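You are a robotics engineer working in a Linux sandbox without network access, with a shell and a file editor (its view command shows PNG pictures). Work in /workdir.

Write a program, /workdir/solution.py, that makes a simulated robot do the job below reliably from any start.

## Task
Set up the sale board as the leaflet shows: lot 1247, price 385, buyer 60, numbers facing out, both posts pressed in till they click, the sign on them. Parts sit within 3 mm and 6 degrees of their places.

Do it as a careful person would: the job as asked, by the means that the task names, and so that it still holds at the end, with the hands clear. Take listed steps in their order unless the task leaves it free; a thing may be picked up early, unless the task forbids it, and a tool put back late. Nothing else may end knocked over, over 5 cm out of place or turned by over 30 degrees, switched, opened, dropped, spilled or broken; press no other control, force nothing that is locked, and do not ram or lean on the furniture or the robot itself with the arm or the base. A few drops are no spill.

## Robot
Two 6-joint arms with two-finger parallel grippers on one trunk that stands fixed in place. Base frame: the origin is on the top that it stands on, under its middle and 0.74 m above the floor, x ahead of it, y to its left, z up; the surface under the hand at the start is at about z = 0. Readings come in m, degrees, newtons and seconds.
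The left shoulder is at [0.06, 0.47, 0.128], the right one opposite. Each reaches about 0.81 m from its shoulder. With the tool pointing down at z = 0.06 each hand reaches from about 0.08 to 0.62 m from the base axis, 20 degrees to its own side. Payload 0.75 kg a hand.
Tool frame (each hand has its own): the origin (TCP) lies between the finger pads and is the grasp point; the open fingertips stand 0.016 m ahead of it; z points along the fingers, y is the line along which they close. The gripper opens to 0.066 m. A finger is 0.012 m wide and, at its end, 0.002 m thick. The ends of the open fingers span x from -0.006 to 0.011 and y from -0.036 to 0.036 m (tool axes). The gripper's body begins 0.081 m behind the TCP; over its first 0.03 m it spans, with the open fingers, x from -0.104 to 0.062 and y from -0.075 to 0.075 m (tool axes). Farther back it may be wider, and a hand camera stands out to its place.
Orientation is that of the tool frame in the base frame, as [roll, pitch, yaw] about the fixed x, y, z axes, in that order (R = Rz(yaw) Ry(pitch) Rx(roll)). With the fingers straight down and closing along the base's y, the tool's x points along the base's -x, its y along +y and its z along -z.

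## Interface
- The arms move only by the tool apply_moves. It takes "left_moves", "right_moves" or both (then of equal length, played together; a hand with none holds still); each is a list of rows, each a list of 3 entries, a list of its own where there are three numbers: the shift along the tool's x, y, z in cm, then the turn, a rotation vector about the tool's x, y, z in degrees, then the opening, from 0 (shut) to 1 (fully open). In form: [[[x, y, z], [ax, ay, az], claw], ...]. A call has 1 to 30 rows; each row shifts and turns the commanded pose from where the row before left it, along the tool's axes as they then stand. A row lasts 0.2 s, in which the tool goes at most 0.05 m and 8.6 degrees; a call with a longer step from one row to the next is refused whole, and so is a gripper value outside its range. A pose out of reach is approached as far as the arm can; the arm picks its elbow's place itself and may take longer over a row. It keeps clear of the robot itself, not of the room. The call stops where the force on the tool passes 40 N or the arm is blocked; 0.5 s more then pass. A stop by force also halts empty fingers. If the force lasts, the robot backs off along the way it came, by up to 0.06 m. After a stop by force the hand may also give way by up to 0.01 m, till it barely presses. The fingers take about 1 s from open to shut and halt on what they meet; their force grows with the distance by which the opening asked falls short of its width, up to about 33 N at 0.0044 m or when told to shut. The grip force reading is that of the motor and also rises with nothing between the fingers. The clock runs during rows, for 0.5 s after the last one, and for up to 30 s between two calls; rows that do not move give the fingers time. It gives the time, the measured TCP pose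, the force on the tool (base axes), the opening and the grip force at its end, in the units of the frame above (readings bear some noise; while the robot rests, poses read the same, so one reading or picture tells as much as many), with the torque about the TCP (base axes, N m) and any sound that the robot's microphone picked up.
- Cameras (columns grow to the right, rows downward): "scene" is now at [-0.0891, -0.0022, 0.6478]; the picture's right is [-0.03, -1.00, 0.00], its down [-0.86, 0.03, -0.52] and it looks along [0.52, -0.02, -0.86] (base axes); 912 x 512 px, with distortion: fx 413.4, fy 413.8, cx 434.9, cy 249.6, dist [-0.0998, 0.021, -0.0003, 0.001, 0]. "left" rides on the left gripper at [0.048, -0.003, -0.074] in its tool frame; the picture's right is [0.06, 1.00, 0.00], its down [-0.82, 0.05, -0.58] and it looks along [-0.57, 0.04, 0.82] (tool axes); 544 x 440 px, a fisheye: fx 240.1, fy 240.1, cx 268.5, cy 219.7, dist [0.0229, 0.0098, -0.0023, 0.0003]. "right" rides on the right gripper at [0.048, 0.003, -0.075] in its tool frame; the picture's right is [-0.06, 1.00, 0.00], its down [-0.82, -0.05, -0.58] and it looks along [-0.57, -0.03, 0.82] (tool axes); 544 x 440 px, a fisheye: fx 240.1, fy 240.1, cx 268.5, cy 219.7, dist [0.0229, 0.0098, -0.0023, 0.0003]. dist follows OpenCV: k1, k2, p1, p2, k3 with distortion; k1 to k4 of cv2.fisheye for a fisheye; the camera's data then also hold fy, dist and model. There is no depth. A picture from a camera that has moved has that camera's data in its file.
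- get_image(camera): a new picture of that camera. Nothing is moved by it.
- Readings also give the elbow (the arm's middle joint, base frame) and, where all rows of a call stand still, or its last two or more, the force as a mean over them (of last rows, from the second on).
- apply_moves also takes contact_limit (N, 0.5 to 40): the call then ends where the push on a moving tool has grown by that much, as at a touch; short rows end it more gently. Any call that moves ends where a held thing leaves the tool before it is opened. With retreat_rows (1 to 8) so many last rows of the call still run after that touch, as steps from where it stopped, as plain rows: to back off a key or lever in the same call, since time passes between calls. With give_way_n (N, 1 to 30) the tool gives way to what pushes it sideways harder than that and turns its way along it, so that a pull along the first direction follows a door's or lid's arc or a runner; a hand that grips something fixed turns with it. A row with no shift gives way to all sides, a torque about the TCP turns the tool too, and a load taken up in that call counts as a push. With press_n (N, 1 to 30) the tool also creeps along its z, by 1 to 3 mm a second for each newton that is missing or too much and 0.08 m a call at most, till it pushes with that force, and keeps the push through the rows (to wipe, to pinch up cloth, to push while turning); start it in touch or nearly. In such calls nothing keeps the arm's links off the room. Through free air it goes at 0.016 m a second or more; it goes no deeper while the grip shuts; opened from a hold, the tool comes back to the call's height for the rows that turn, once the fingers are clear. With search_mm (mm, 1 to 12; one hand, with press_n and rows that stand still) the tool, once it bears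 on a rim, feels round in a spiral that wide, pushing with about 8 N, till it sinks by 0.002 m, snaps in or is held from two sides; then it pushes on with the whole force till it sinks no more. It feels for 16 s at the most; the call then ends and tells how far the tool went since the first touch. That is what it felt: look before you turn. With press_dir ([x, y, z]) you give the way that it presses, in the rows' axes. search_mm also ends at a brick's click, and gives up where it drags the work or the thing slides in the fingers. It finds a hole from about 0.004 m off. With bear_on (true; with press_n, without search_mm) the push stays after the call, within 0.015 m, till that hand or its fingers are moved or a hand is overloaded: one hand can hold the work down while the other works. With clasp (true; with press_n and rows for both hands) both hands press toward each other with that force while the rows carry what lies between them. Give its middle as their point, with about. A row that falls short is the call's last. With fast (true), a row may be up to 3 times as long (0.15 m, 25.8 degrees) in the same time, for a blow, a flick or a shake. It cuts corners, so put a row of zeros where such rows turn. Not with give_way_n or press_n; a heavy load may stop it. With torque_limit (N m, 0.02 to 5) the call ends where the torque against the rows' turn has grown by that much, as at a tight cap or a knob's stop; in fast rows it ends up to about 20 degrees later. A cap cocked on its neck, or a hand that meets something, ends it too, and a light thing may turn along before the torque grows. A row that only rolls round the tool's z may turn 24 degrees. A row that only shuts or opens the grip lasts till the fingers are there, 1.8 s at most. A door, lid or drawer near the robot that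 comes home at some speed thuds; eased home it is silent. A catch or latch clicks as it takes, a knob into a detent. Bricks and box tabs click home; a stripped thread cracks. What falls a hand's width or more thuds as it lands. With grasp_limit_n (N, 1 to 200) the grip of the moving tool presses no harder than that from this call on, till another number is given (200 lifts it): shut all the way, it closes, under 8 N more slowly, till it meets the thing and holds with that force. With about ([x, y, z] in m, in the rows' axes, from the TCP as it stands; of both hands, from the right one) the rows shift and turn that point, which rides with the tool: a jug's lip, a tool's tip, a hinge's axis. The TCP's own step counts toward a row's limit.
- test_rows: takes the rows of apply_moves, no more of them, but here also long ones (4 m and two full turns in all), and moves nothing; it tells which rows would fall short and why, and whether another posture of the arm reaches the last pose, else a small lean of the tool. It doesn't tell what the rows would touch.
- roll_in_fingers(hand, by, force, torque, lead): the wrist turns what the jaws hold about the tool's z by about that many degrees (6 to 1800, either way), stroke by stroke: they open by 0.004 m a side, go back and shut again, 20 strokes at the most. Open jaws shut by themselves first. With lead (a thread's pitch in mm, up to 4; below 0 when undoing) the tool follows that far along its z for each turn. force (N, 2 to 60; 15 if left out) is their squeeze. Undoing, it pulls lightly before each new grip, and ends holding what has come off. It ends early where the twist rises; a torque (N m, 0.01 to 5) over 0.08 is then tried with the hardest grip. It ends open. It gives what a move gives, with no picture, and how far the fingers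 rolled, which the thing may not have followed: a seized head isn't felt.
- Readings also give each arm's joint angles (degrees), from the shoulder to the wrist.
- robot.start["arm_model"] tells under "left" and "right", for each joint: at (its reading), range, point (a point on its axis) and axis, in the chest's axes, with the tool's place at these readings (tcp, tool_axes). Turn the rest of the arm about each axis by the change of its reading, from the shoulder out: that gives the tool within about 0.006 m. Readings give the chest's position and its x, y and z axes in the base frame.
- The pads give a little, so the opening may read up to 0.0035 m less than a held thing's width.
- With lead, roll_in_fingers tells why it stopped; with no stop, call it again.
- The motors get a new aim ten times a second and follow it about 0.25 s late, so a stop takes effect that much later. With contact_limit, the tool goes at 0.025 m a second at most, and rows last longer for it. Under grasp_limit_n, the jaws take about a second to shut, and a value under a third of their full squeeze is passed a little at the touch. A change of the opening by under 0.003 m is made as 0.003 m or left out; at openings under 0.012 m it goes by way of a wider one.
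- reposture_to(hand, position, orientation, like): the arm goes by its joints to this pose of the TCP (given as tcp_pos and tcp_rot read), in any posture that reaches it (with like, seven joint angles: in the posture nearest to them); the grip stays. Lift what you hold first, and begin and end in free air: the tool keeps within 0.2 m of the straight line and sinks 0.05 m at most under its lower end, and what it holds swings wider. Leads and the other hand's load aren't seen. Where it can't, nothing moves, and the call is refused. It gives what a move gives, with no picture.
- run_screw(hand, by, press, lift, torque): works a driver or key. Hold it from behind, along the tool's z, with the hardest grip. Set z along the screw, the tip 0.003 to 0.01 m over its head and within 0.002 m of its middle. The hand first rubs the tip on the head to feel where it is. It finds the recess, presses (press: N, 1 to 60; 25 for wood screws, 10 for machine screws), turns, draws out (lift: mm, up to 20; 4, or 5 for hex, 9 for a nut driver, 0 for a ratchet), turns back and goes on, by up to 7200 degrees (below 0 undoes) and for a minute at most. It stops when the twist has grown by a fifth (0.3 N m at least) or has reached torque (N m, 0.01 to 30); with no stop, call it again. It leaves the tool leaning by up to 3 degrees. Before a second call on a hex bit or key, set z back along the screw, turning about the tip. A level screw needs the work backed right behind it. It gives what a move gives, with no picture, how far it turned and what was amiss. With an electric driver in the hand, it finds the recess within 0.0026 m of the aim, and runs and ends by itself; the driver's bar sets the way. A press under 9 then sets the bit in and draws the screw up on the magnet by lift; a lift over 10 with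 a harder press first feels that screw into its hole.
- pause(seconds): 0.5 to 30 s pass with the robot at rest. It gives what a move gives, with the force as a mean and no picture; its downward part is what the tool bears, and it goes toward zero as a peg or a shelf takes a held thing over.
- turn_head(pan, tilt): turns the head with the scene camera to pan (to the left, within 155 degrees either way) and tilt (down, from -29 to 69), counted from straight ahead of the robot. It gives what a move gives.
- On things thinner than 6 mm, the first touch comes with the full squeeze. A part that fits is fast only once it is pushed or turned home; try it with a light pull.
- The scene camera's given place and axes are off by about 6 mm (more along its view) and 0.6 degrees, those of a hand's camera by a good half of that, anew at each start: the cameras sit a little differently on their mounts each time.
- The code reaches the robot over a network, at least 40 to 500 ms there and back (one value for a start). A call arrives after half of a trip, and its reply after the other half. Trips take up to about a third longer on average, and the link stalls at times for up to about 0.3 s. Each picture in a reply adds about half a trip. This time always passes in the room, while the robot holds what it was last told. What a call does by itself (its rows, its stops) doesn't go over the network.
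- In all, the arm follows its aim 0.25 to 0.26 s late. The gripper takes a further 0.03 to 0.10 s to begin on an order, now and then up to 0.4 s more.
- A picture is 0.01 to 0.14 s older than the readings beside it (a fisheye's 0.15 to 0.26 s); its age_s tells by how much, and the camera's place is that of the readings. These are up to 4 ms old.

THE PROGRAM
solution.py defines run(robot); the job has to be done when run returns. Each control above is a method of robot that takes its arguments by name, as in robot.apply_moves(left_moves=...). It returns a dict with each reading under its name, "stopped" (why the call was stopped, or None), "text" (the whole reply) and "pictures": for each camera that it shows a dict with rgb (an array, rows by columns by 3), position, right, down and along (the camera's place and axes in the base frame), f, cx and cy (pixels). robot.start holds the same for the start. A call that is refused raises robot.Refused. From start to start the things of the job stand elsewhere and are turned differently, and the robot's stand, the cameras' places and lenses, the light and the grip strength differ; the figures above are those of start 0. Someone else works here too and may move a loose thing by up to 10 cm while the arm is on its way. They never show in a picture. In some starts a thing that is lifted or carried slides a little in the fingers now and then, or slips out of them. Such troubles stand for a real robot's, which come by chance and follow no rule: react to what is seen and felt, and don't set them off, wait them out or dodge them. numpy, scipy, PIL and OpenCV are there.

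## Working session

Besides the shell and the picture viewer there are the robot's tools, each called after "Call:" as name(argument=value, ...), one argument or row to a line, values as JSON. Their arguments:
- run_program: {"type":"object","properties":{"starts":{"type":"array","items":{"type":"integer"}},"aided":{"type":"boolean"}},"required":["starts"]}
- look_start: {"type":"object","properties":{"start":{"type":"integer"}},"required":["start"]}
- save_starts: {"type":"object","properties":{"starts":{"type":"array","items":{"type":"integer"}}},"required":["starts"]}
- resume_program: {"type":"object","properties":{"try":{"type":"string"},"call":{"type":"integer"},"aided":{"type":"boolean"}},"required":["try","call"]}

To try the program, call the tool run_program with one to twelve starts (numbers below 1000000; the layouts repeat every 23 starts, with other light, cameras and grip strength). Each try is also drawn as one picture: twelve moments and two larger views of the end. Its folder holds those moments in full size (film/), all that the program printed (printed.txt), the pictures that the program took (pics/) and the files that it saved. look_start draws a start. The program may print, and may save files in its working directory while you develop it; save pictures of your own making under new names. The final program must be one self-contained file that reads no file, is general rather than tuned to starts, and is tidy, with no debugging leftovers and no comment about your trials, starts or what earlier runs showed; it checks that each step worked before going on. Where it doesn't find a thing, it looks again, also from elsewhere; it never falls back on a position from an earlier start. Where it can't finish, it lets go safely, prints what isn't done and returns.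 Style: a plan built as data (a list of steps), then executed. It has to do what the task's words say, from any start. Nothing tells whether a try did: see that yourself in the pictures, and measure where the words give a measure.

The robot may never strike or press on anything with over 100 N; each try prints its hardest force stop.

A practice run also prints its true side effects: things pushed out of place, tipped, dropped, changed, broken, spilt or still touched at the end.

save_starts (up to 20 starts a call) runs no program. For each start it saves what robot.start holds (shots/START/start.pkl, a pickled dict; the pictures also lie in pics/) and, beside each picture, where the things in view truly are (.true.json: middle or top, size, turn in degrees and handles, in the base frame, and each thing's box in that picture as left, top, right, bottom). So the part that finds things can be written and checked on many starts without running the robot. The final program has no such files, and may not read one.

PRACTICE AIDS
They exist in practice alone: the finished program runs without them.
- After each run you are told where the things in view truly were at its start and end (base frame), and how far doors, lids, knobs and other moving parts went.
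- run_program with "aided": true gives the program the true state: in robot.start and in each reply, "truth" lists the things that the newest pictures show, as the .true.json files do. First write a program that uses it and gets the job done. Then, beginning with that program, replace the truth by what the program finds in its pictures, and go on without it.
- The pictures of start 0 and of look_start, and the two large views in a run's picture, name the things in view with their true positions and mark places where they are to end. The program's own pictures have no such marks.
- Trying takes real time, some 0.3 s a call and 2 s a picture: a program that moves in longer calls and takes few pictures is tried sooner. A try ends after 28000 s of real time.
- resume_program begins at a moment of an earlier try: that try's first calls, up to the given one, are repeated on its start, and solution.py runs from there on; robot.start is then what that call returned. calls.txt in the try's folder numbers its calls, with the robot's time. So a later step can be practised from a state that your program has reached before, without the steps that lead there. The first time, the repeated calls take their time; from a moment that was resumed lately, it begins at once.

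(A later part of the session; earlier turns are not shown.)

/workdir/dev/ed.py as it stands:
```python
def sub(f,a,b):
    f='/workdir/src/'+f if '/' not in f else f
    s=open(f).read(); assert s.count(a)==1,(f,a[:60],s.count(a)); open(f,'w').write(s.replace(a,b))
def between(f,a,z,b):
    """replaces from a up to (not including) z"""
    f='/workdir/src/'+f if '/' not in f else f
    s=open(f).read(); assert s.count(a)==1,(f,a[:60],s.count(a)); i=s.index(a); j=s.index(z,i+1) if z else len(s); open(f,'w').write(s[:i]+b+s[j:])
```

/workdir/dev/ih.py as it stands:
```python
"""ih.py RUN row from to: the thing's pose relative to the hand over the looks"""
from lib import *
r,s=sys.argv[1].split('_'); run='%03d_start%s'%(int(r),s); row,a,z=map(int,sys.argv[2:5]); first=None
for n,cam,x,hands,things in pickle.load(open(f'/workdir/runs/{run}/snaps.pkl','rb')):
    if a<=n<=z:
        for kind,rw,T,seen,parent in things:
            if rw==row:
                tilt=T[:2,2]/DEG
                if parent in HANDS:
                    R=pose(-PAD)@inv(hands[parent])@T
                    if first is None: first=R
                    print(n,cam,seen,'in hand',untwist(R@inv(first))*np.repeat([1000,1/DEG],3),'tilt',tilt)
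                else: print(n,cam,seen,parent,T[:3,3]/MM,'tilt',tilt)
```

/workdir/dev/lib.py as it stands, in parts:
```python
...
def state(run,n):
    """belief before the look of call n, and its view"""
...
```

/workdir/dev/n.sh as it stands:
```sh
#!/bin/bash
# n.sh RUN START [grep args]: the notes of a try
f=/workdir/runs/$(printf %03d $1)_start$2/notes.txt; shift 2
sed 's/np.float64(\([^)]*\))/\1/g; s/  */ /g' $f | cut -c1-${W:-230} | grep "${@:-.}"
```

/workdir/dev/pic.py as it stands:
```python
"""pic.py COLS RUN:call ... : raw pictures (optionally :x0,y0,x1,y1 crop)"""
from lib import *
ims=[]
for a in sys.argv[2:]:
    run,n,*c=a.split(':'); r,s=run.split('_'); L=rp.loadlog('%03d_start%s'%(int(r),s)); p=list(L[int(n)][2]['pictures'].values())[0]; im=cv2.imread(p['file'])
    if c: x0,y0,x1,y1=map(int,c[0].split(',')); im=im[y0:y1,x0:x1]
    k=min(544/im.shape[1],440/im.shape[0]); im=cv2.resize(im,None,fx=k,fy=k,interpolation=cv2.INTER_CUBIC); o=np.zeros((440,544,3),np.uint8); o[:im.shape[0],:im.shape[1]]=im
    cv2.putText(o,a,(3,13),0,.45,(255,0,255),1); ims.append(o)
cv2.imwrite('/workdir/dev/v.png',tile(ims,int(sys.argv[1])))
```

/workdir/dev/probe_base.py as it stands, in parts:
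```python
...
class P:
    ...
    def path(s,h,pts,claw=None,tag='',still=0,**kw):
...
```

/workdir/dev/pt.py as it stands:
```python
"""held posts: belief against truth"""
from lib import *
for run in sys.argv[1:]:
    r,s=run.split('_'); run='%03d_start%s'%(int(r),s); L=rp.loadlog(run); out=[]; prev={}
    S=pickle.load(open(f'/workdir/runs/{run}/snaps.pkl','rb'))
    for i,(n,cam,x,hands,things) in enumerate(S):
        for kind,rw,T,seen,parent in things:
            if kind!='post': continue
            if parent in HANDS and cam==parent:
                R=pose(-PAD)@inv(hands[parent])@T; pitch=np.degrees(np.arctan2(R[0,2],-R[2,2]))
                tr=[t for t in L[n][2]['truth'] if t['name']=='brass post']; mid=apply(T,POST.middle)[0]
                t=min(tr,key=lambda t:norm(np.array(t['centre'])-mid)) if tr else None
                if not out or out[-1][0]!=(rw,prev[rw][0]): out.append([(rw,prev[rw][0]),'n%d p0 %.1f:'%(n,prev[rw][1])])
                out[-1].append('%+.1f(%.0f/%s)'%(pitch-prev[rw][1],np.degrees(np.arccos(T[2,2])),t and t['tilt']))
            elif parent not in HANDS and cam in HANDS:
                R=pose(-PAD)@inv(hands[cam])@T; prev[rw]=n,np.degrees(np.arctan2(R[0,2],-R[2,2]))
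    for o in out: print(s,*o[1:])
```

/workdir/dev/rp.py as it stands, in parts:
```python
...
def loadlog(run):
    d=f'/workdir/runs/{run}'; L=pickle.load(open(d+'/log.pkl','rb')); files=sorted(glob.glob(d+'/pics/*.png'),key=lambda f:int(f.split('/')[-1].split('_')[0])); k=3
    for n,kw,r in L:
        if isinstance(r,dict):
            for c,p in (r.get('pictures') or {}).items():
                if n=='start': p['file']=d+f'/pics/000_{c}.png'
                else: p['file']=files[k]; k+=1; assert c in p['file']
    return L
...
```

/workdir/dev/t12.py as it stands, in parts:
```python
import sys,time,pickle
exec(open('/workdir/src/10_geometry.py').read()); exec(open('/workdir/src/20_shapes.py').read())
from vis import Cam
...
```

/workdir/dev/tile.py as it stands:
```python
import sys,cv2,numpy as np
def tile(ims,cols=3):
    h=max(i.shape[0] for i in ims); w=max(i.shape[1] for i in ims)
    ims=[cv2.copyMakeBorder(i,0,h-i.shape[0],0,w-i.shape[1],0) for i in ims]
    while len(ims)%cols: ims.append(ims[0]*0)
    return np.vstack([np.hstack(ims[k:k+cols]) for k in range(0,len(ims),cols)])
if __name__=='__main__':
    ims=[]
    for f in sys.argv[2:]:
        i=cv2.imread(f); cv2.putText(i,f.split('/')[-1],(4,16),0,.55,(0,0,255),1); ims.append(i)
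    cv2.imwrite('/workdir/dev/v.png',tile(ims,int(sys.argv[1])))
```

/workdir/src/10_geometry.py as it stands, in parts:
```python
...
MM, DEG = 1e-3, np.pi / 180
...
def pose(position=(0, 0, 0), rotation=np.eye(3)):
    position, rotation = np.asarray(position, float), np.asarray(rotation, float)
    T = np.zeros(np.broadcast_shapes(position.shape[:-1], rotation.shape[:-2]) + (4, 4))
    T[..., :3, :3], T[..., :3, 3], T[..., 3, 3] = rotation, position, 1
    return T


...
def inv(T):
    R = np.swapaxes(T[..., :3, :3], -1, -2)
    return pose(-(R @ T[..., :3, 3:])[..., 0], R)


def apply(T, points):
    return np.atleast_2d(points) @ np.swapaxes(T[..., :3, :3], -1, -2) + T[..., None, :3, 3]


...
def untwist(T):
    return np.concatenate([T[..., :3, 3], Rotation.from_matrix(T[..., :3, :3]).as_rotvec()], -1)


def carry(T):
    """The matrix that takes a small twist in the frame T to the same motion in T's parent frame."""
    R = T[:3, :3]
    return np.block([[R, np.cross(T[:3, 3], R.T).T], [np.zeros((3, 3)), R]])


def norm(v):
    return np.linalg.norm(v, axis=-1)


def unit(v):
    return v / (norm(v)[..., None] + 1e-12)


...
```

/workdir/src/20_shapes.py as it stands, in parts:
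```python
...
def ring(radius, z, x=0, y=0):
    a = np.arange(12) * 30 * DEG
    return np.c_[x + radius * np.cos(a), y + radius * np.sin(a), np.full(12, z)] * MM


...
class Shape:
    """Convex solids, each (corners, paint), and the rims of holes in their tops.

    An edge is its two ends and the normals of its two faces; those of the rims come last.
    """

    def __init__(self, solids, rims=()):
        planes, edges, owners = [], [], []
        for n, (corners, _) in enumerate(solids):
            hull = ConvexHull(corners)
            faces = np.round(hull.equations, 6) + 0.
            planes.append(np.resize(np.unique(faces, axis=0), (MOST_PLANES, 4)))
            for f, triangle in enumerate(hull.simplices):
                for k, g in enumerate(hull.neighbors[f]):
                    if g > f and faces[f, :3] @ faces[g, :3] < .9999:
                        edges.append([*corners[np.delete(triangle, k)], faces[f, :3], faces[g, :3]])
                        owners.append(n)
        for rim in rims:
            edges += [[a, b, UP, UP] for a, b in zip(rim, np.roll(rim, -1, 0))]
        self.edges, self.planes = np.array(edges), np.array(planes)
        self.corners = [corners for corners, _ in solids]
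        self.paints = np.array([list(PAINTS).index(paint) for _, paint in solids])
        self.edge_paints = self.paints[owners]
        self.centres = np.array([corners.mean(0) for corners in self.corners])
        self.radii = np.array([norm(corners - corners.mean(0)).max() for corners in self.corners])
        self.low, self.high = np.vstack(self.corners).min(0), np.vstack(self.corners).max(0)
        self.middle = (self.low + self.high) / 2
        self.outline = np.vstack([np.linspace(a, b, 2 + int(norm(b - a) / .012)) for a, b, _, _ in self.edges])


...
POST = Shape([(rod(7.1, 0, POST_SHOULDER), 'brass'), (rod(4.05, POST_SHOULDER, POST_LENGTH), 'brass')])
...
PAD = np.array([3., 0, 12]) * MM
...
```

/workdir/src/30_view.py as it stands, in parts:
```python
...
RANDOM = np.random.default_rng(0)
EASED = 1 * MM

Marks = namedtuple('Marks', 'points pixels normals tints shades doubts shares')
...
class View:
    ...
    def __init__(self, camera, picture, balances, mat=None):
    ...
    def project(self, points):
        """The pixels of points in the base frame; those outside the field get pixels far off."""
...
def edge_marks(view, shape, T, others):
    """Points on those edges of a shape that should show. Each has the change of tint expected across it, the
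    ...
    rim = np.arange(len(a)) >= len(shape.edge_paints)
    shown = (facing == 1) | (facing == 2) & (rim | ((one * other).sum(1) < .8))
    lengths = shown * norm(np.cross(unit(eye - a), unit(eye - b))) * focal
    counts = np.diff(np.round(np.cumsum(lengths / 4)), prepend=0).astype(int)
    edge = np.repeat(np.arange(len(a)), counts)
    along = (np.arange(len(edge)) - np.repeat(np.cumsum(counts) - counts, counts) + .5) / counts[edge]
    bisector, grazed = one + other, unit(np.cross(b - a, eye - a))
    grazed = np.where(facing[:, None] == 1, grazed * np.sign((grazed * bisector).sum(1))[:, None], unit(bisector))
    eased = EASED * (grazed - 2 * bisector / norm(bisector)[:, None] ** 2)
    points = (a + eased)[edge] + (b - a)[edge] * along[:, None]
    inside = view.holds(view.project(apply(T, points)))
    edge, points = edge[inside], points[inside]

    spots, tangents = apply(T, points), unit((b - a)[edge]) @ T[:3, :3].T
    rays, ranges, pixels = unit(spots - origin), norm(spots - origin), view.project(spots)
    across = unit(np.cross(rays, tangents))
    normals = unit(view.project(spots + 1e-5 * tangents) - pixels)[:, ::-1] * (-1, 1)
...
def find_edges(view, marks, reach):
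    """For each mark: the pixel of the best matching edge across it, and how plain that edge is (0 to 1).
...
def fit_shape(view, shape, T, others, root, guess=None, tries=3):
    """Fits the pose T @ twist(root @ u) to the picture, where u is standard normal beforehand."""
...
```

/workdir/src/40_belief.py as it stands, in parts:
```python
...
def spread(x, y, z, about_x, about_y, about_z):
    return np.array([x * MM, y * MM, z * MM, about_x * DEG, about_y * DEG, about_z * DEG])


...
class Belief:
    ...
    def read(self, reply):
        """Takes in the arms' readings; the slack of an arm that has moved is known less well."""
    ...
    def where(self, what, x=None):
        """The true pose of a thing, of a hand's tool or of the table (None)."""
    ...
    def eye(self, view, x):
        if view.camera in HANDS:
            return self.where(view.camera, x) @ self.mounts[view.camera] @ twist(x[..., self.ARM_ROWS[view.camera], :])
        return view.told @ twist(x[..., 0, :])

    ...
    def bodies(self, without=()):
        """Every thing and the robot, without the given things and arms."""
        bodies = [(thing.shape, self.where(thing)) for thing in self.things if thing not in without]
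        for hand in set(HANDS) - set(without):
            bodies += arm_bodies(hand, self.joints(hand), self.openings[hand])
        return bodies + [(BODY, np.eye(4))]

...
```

View /workdir/dev/v.png

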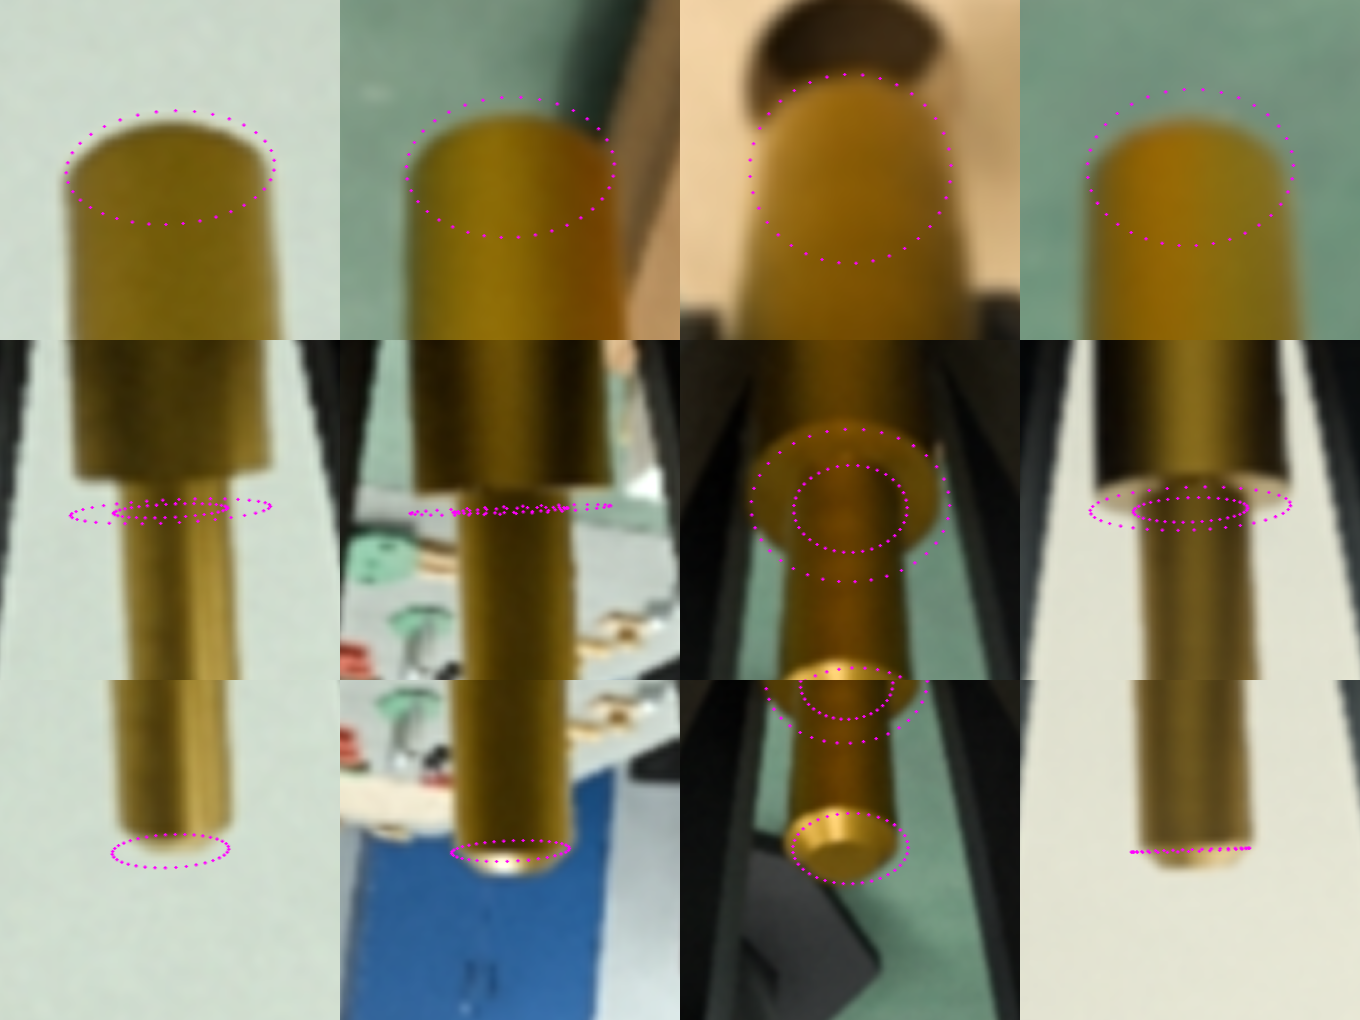

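```bash
cd /workdir/dev; cat > /tmp/e.py <<'E'
import sys; sys.path.insert(0,'/workdir/dev')
from ed import *
sub('20_shapes.py','''    """Convex solids, each (corners, paint), and the rims of holes in their tops.
''','''    """Convex solids, each (corners, paint), with their edges eased, and the rims of holes in their tops.
''')
sub('20_shapes.py',"def __init__(self, solids, rims=()):","def __init__(self, solids, rims=(), eased=MM):")
sub('20_shapes.py',"self.edges, self.planes = np.array(edges), np.array(planes)","self.edges, self.planes, self.eased = np.array(edges), np.array(planes), eased")
sub('30_view.py',"EASED = 1 * MM\n","")
sub('30_view.py',"eased = EASED * (","eased = shape.eased * (")
E
python /tmp/e.py; cat > pc.py <<'E'
"""calibrates the post's shape"""
from lib import *
def make(c1,R,S,r,c2,Ln=95):
    prof=[(R-c1,0),(R,c1),(R,S),(r,S),(r,Ln-c2),(r-c2,Ln)]
    return Shape([(np.vstack([ring(*prof[i]),ring(*prof[i+1])]),'brass') for i in (0,1,3,4)],eased=0)
cases=[]
for s,ns in {0:(294,378),1:(268,306,351),2:(372,420),3:(294,337),5:(293,332),6:(422,464),8:(337,481),10:(387,542),11:(279,319)}.items():
    for n in ns:
        b,v=state('018_start%d'%s,n); t=b.held; v.slopes={}; v.hues=v.hues
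        root=carry(inv(b.where(t))@b.where(t.parent)@pose(PAD))*spread(1.5,.7,2.5,.7,.3,.1)
        cases.append((s,n,v,b.where(t),b.bodies([t]),root,b.where(t.parent)))
def resid(shape,show=False,wide=False):
    tot=0; out=[]; groups={}
    for s,n,v,T,others,root,H in cases:
        rt=root*np.array([1,1,1,1,8 if wide else 1,1]); f=fit_shape(v,shape,T,others,rt,tries=1)
        if f is None: continue
        m=edge_marks(v,shape,f.pose,others); fd,p=find_edges(v,m,2); P=apply(f.pose,m.points)
        out_dir=np.sign(((v.project(apply(f.pose,m.points+1e-4*unit((m.points-(0,0,.047))*(1,1,.15))))-m.pixels)*m.normals).sum(1))
        d=((fd-m.pixels)*m.normals).sum(1)*out_dir*norm(P-v.eye[:3,3])/v.focal[0]/MM; z=m.points[:,2]/MM
        side=m.shares[:,2]<.2
        for name,k in dict(foot=(z<3)&~side,body=(z>3)&(z<72)&side,shoulder=(z>72)&(z<80)&~side,pin=(z>78)&(z<93)&side,tip=(z>92)&~side).items():
            k=k&(p>.3)
            if k.sum()>1: groups.setdefault(name,[]).append(np.median(d[k]))
        out.append(untwist(pose(-PAD)@inv(H)@f.pose@inv(T)@H@pose(PAD))*np.repeat([1000,1/DEG],3))
    out=np.array(out)
    print('  ',{k:'%.2f+-%.2f(%d)'%(np.median(g),np.std(g),len(g)) for k,g in groups.items()}); print('   shift median',np.median(out,0),'sd',out.std(0))
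for p in [(1.,7.05,75,4.05,1.3),(1.5,7.05,75,4.05,1.3),(2,7.05,75,4.05,1.3),(.3,7.05,75,4.05,1.3)]:
    print(p); resid(make(*p)); resid(make(*p),wide=True)
print('old'); resid(POST); resid(POST,wide=True)
E
OMP_NUM_THREADS=1 python pc.py
```

```text
(1.0, 7.05, 75, 4.05, 1.3)
   {'foot': '-0.01+-0.02(19)', 'body': '-0.15+-0.10(19)', 'shoulder': '0.12+-0.15(19)', 'pin': '-0.09+-0.06(19)', 'tip': '0.01+-0.07(18)'}
   shift median [-0.54 -0.02 -0.6   0.01 -0.   -0.  ] sd [0.8  0.15 0.75 0.4  0.06 0.  ]
   {'foot': '-0.02+-0.02(19)', 'body': '-0.18+-0.11(19)', 'shoulder': '0.11+-0.11(19)', 'pin': '-0.09+-0.09(19)', 'tip': '0.00+-0.04(18)'}
   shift median [-0.59 -0.03 -0.27 -0.   -0.04 -0.  ] sd [0.75 0.16 0.74 0.4  0.91 0.  ]
(1.5, 7.05, 75, 4.05, 1.3)
   {'foot': '-0.01+-0.02(19)', 'body': '-0.18+-0.09(19)', 'shoulder': '0.12+-0.16(19)', 'pin': '-0.11+-0.08(19)', 'tip': '0.01+-0.06(18)'}
   shift median [-0.24  0.02 -0.59  0.   -0.   -0.  ] sd [0.78 0.16 0.74 0.39 0.07 0.01]
   {'foot': '-0.01+-0.02(19)', 'body': '-0.18+-0.10(19)', 'shoulder': '0.10+-0.11(19)', 'pin': '-0.09+-0.09(19)', 'tip': '0.00+-0.12(18)'}
   shift median [-0.38  0.   -0.37  0.    0.05 -0.  ] sd [0.78 0.18 0.92 0.39 0.88 0.  ]
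(2, 7.05, 75, 4.05, 1.3)
   {'foot': '-0.00+-0.02(19)', 'body': '-0.22+-0.08(19)', 'shoulder': '0.12+-0.12(19)', 'pin': '-0.12+-0.07(19)', 'tip': '-0.01+-0.07(18)'}
   shift median [ 0.03 -0.02 -0.77  0.03  0.03 -0.  ] sd [0.85 0.16 1.56 0.4  0.07 0.  ]
   {'foot': '-0.01+-0.02(19)', 'body': '-0.20+-0.08(19)', 'shoulder': '0.09+-0.14(19)', 'pin': '-0.08+-0.08(19)', 'tip': '-0.00+-0.13(18)'}
   shift median [-0.6   0.01 -0.4   0.    0.19 -0.  ] sd [0.71 0.17 1.31 0.39 1.01 0.  ]
(0.3, 7.05, 75, 4.05, 1.3)
   {'foot': '-0.01+-0.02(19)', 'body': '-0.12+-0.09(19)', 'shoulder': '0.14+-0.16(19)', 'pin': '-0.09+-0.07(19)', 'tip': '-0.00+-0.13(18)'}
   shift median [-0.93 -0.03 -0.07  0.   -0.02 -0.  ] sd [0.93 0.16 0.8  0.39 0.07 0.01]
   {'foot': '-0.01+-0.03(19)', 'body': '-0.14+-0.12(19)', 'shoulder': '0.10+-0.11(19)', 'pin': '-0.09+-0.07(19)', 'tip': '-0.00+-0.05(18)'}
   shift median [-0.98 -0.01 -0.12  0.   -0.33 -0.  ] sd [0.9  0.16 0.84 0.35 0.84 0.  ]
old
   {'foot': '-0.03+-0.03(19)', 'body': '-0.14+-0.12(19)', 'shoulder': '-0.04+-0.19(18)', 'pin': '-0.06+-0.06(19)', 'tip': '0.07+-0.09(16)'}
   shift median [-0.82 -0.05  0.69  0.02 -0.04 -0.  ] sd [0.89 0.15 1.19 0.38 0.05 0.  ]
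   {'foot': '-0.02+-0.03(19)', 'body': '-0.19+-0.11(19)', 'shoulder': '-0.03+-0.21(18)', 'pin': '-0.09+-0.09(19)', 'tip': '0.09+-0.10(18)'}
   shift median [-0.18 -0.01  0.08  0.03 -0.99 -0.  ] sd [0.66 0.15 0.82 0.35 1.02 0.  ]
```

```bash
cd /workdir/dev; python - <<'E'
s=open('pc.py').read(); s=s[:s.index('for p in [(1.')]+'''for p in [(1.,6.9,75.1,3.95,1.3),(1.5,6.9,75.1,3.95,1.3),(1.5,6.85,75.2,3.95,1.5),(2,6.85,75.2,3.95,1.5)]:
    print(p); resid(make(*p)); resid(make(*p),wide=True)
'''; open('pc.py','w').write(s)
E
OMP_NUM_THREADS=1 python pc.py
```

```text
(1.0, 6.9, 75.1, 3.95, 1.3)
   {'foot': '-0.01+-0.02(19)', 'body': '-0.05+-0.10(19)', 'shoulder': '0.14+-0.19(19)', 'pin': '-0.06+-0.07(19)', 'tip': '-0.00+-0.06(18)'}
   shift median [-0.3   0.04 -0.83  0.01 -0.04 -0.  ] sd [0.91 0.18 0.85 0.39 0.06 0.01]
   {'foot': '-0.00+-0.01(19)', 'body': '-0.05+-0.12(19)', 'shoulder': '0.15+-0.16(19)', 'pin': '-0.02+-0.07(19)', 'tip': '-0.00+-0.06(18)'}
   shift median [-0.34  0.02 -0.45  0.01 -0.3  -0.  ] sd [0.88 0.17 0.89 0.36 0.91 0.  ]
(1.5, 6.9, 75.1, 3.95, 1.3)
   {'foot': '-0.00+-0.02(19)', 'body': '-0.06+-0.09(19)', 'shoulder': '0.19+-0.18(19)', 'pin': '-0.03+-0.05(19)', 'tip': '-0.01+-0.10(18)'}
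   shift median [ 0.   -0.01 -0.89  0.01 -0.01 -0.  ] sd [0.79 0.16 0.75 0.39 0.05 0.01]
   {'foot': '0.00+-0.02(19)', 'body': '-0.09+-0.12(19)', 'shoulder': '0.17+-0.13(19)', 'pin': '-0.03+-0.07(19)', 'tip': '-0.01+-0.03(18)'}
   shift median [ 0.04 -0.02 -0.7   0.01 -0.16 -0.  ] sd [0.76 0.15 0.78 0.4  0.94 0.01]
(1.5, 6.85, 75.2, 3.95, 1.5)
   {'foot': '-0.00+-0.02(19)', 'body': '-0.03+-0.09(19)', 'shoulder': '0.14+-0.19(19)', 'pin': '-0.04+-0.06(19)', 'tip': '0.01+-0.08(18)'}
   shift median [ 0.1  -0.02 -1.14  0.   -0.02 -0.  ] sd [0.8  0.16 0.82 0.4  0.05 0.01]
   {'foot': '-0.00+-0.02(19)', 'body': '-0.04+-0.10(19)', 'shoulder': '0.11+-0.16(19)', 'pin': '-0.05+-0.06(19)', 'tip': '-0.00+-0.07(18)'}
   shift median [-0.25  0.01 -0.64  0.03 -0.12 -0.  ] sd [0.83 0.15 0.89 0.38 0.8  0.  ]
(2, 6.85, 75.2, 3.95, 1.5)
   {'foot': '0.00+-0.03(19)', 'body': '-0.05+-0.09(19)', 'shoulder': '0.19+-0.13(19)', 'pin': '-0.09+-0.07(19)', 'tip': '-0.01+-0.13(18)'}
   shift median [ 0.3  -0.01 -1.14  0.03  0.01 -0.  ] sd [0.86 0.17 0.85 0.38 0.06 0.01]
   {'foot': '-0.01+-0.02(19)', 'body': '-0.06+-0.10(19)', 'shoulder': '0.10+-0.16(19)', 'pin': '-0.03+-0.08(19)', 'tip': '0.01+-0.05(18)'}
   shift median [-0.14 -0.03 -0.74  0.03  0.05 -0.  ] sd [0.79 0.17 1.32 0.38 1.06 0.01]
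```

```bash
cd /workdir/dev
W=150 ./n.sh 18 2 -v "home" | awk '/= the sign/{f=1} f' | head -40; echo;  W=150 ./n.sh 18 8 -v "home" | awk '/= the sign/{f=1} f' | head -12; python - <<'E'
from lib import *
for s in (2,8):
    L=rp.loadlog('018_start%d'%s); last=None
    for n,(name,kw,r) in enumerate(L):
        if isinstance(r,dict):
            for t in r.get('truth',[]) if name=='get_image' else []:
                if t['name']=='red sign' and (t['centre'],t['tilt'])!=last: last=t['centre'],t['tilt']; print(s,n,last,t['yaw'])
E
```

```text
[458 t=911.1] ===== the sign
[458 t=911.1] plan 26.4 [(0, 'l', 91, 2.7), (275, 'l', 91, 7.0), (275, 'r', 12, 6.7), (2, 'r', 12, 3.1)]
[465 t=926.7] shut sign 17.5 for 18.0
[466 t=928.6] plan 30.7 [(0, 'l', 96, 0.5), (591, 'l', 96, 0.4), (591, 'l', 87, 3.3), (885, 'l', 87, 7.0), (885, 'r', 27, 3.4), (2, 'r', 27, 2.7)]
[471 t=939.2] lowered to -0.3 1.5 [ 1. -2. 4.]
[474 t=942.1] put sign [ 1.27 -0.35 -0.05 0. -0.08 -0.14]
[476 t=945.8] ===== the sign
[476 t=945.8] plan 29.3 [(0, 'l', 45, 0.0), (363, 'l', 45, 0.0), (363, 'l', 1, 3.3), (816, 'l', 1, 4.5), (816, 'r', 86, 4.5), (1, 'r', 86, 3.1)]
[482 t=961.0] shut sign 17.4 for 18.0
[483 t=962.8] plan 30.4 [(0, 'l', 96, 0.0), (506, 'l', 96, 0.0), (506, 'l', 15, 2.0), (721, 'l', 15, 3.4), (721, 'r', 1, 6.5), (2, 'r', 1, 4.4)]
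[489 t=976.4] lowered to -0.2 1.5 [ 2. -0. 6.]
[492 t=979.2] put sign [-0.28 -0.55 -0.01 -0. -0. 0.2 ]
[494 t=982.6] ===== the sign
[494 t=982.6] plan 26.8 [(0, 'l', 86, 2.7), (862, 'l', 86, 5.6), (862, 'r', 1, 7.0), (2, 'r', 1, 4.5)]
[499 t=993.8] shut sign 17.5 for 18.0
[500 t=996.2] apply_moves {'stopped': 'stopped in row 6 (left hand): the held thing left the tool; the commanded pose is now the measured one'}
[500 t=996.2] lost sign 11
[500 t=996.2] TROUBLE the sign has slipped from the fingers
[503 t=1000.5] found scene sign 11 [0.45 0.34 0. ] [0. 0. 1.] 1.0 0.97
[503 t=1000.5] ===== the sign
[503 t=1000.5] plan 25.4 [(0, 'l', 73, 2.5), (477, 'l', 73, 5.8), (477, 'r', 12, 6.2), (2, 'r', 12, 4.0)]
[508 t=1013.7] shut sign 17.5 for 18.0
[509 t=1015.4] plan 34.5 [(0, 'l', 96, 1.6), (875, 'l', 96, 1.6), (875, 'l', 1, 3.9), (887, 'l', 1, 4.6), (887, 'r', 87, 5.2), (1, 'r', 87, 5.2)]
[514 t=1024.1] lowered to -0.7 1.5 [0. 1. 6.]
[517 t=1027.9] put sign [ 0.87 1. -0.01 -0. -0. -0.27]
[519 t=1032.2] ===== the sign
[519 t=1032.2] TROUBLE the sign is out of reach
[520 t=1032.2] ===== the sign
[520 t=1032.2] plan 30.4 [(0, 'l', 87, 4.2), (31, 'l', 87, 7.0), (31, 'r', 1, 6.7), (2, 'r', 1, 5.5)]
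[520 t=1032.2] plan 28.2 [(0, 'l', 13, 4.1), (31, 'l', 13, 8.2), (31, 'r', 86, 4.6), (1, 'r', 86, 4.4)]
[525 t=1049.2] shut sign 17.5 for 18.0
[526 t=1050.8] plan 33.3 [(0, 'l', 96, 1.5), (357, 'l', 96, 1.5), (357, 'l', 73, 2.5), (241, 'l', 73, 4.8), (241, 'r', 12, 6.8), (2, 'r', 12, 3.7)]
[532 t=1067.2] lowered to -0.5 1.5 [-1. 0. 4.]
[535 t=1071.1] put sign [-0.35 -0.19 -0.01 0. -0. -0.13]
[537 t=1076.3] ===== the sign
[537 t=1076.3] plan 26.4 [(0, 'l', 87, 4.3), (42, 'l', 87, 7.4), (42, 'r', 27, 4.0), (2, 'r', 27, 3.8)]
[537 t=1076.3] plan 24.4 [(0, 'l', 86, 3.0), (50, 'l', 86, 6.0), (50, 'r', 12, 4.6), (2, 'r', 12, 3.8)]
[542 t=1089.2] shut sign 17.5 for 18.0
[543 t=1090.9] plan 20.5 [(0, 'l', 96, 1.2), (252, 'l', 96, 3.3), (252, 'r', 15, 7.1), (2, 'r', 15, 3.2)]
[546 t=1105.2] miss left sign 11 [(49, 0.73, 0.98, 0), (50, 0.88, 1.0, 0)]

[521 t=952.5] ===== the sign
[521 t=952.5] plan 0.4 [(0, 'l', 45, 0.0), (2, 'l', 45, 0.4)]
[526 t=960.6] shut sign 17.8 for 18.0
[527 t=963.1] apply_moves {'stopped': 'stopped in row 6 (left hand): the held thing left the tool; the commanded pose is now the measured one'}
[527 t=963.1] lost sign 11
[527 t=963.1] TROUBLE the sign has slipped from the fingers
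[530 t=967.1] found scene sign 11 [0.45 0.41 0. ] [0. 0. 1.] 1.0 0.49
[530 t=967.1] ===== the sign
[530 t=967.1] plan 2.9 [(0, 'l', 57, 1.3), (2, 'l', 57, 1.6)]
[535 t=976.3] shut sign 17.8 for 18.0
[536 t=978.0] plan 1.2 [(0, 'l', 96, 0.9), (2, 'l', 96, 1.2)]
[546 t=992.2] entered 4.7 [ 0.8 -0.5]
2 5 ([0.45, 0.32, 0.025], 0) 107.0
2 468 ([0.447, 0.324, 0.061], 1) 24.0
2 470 ([0.447, 0.323, 0.029], 1) 23.0
2 474 ([0.447, 0.324, 0.025], 0) 23.0
2 486 ([0.44, 0.338, 0.061], 1) -145.0
2 488 ([0.443, 0.336, 0.03], 1) -145.0
2 492 ([0.443, 0.336, 0.025], 0) -145.0
2 503 ([0.441, 0.341, 0.025], 0) -147.0
2 511 ([0.442, 0.346, 0.06], 1) -118.0
2 513 ([0.441, 0.345, 0.03], 1) -118.0
2 517 ([0.441, 0.346, 0.025], 0) -118.0
2 529 ([0.446, 0.353, 0.061], 0) 75.0
2 531 ([0.446, 0.349, 0.029], 0) 75.0
2 535 ([0.445, 0.349, 0.025], 0) 75.0
2 546 ([0.144, 0.013, 0.056], 4) -94.0
2 548 ([0.146, 0.013, 0.058], 1) -93.0
2 550 ([0.144, 0.012, 0.029], 1) -94.0
2 554 ([0.144, 0.012, 0.025], 0) -94.0
2 564 ([0.146, -0.012, 0.06], 1) -88.0
2 566 ([0.144, -0.013, 0.029], 1) -88.0
2 570 ([0.144, -0.013, 0.025], 0) -88.0
2 580 ([0.176, -0.012, 0.234], 5) -101.0
2 582 ([0.354, -0.038, 0.209], 1) -177.0
2 587 ([0.356, -0.037, 0.198], 0) -177.0
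2 592 ([0.355, -0.038, 0.173], 0) -177.0
8 5 ([0.447, 0.404, 0.025], 0) -4.0
8 530 ([0.446, 0.403, 0.025], 0) -4.0
8 538 ([0.416, 0.191, 0.227], 0) 52.0
8 540 ([0.343, 0.065, 0.21], 1) 90.0
8 542 ([0.346, 0.065, 0.21], 0) 90.0
8 545 ([0.347, 0.064, 0.198], 0) 90.0
8 550 ([0.347, 0.065, 0.173], 0) 90.0
```

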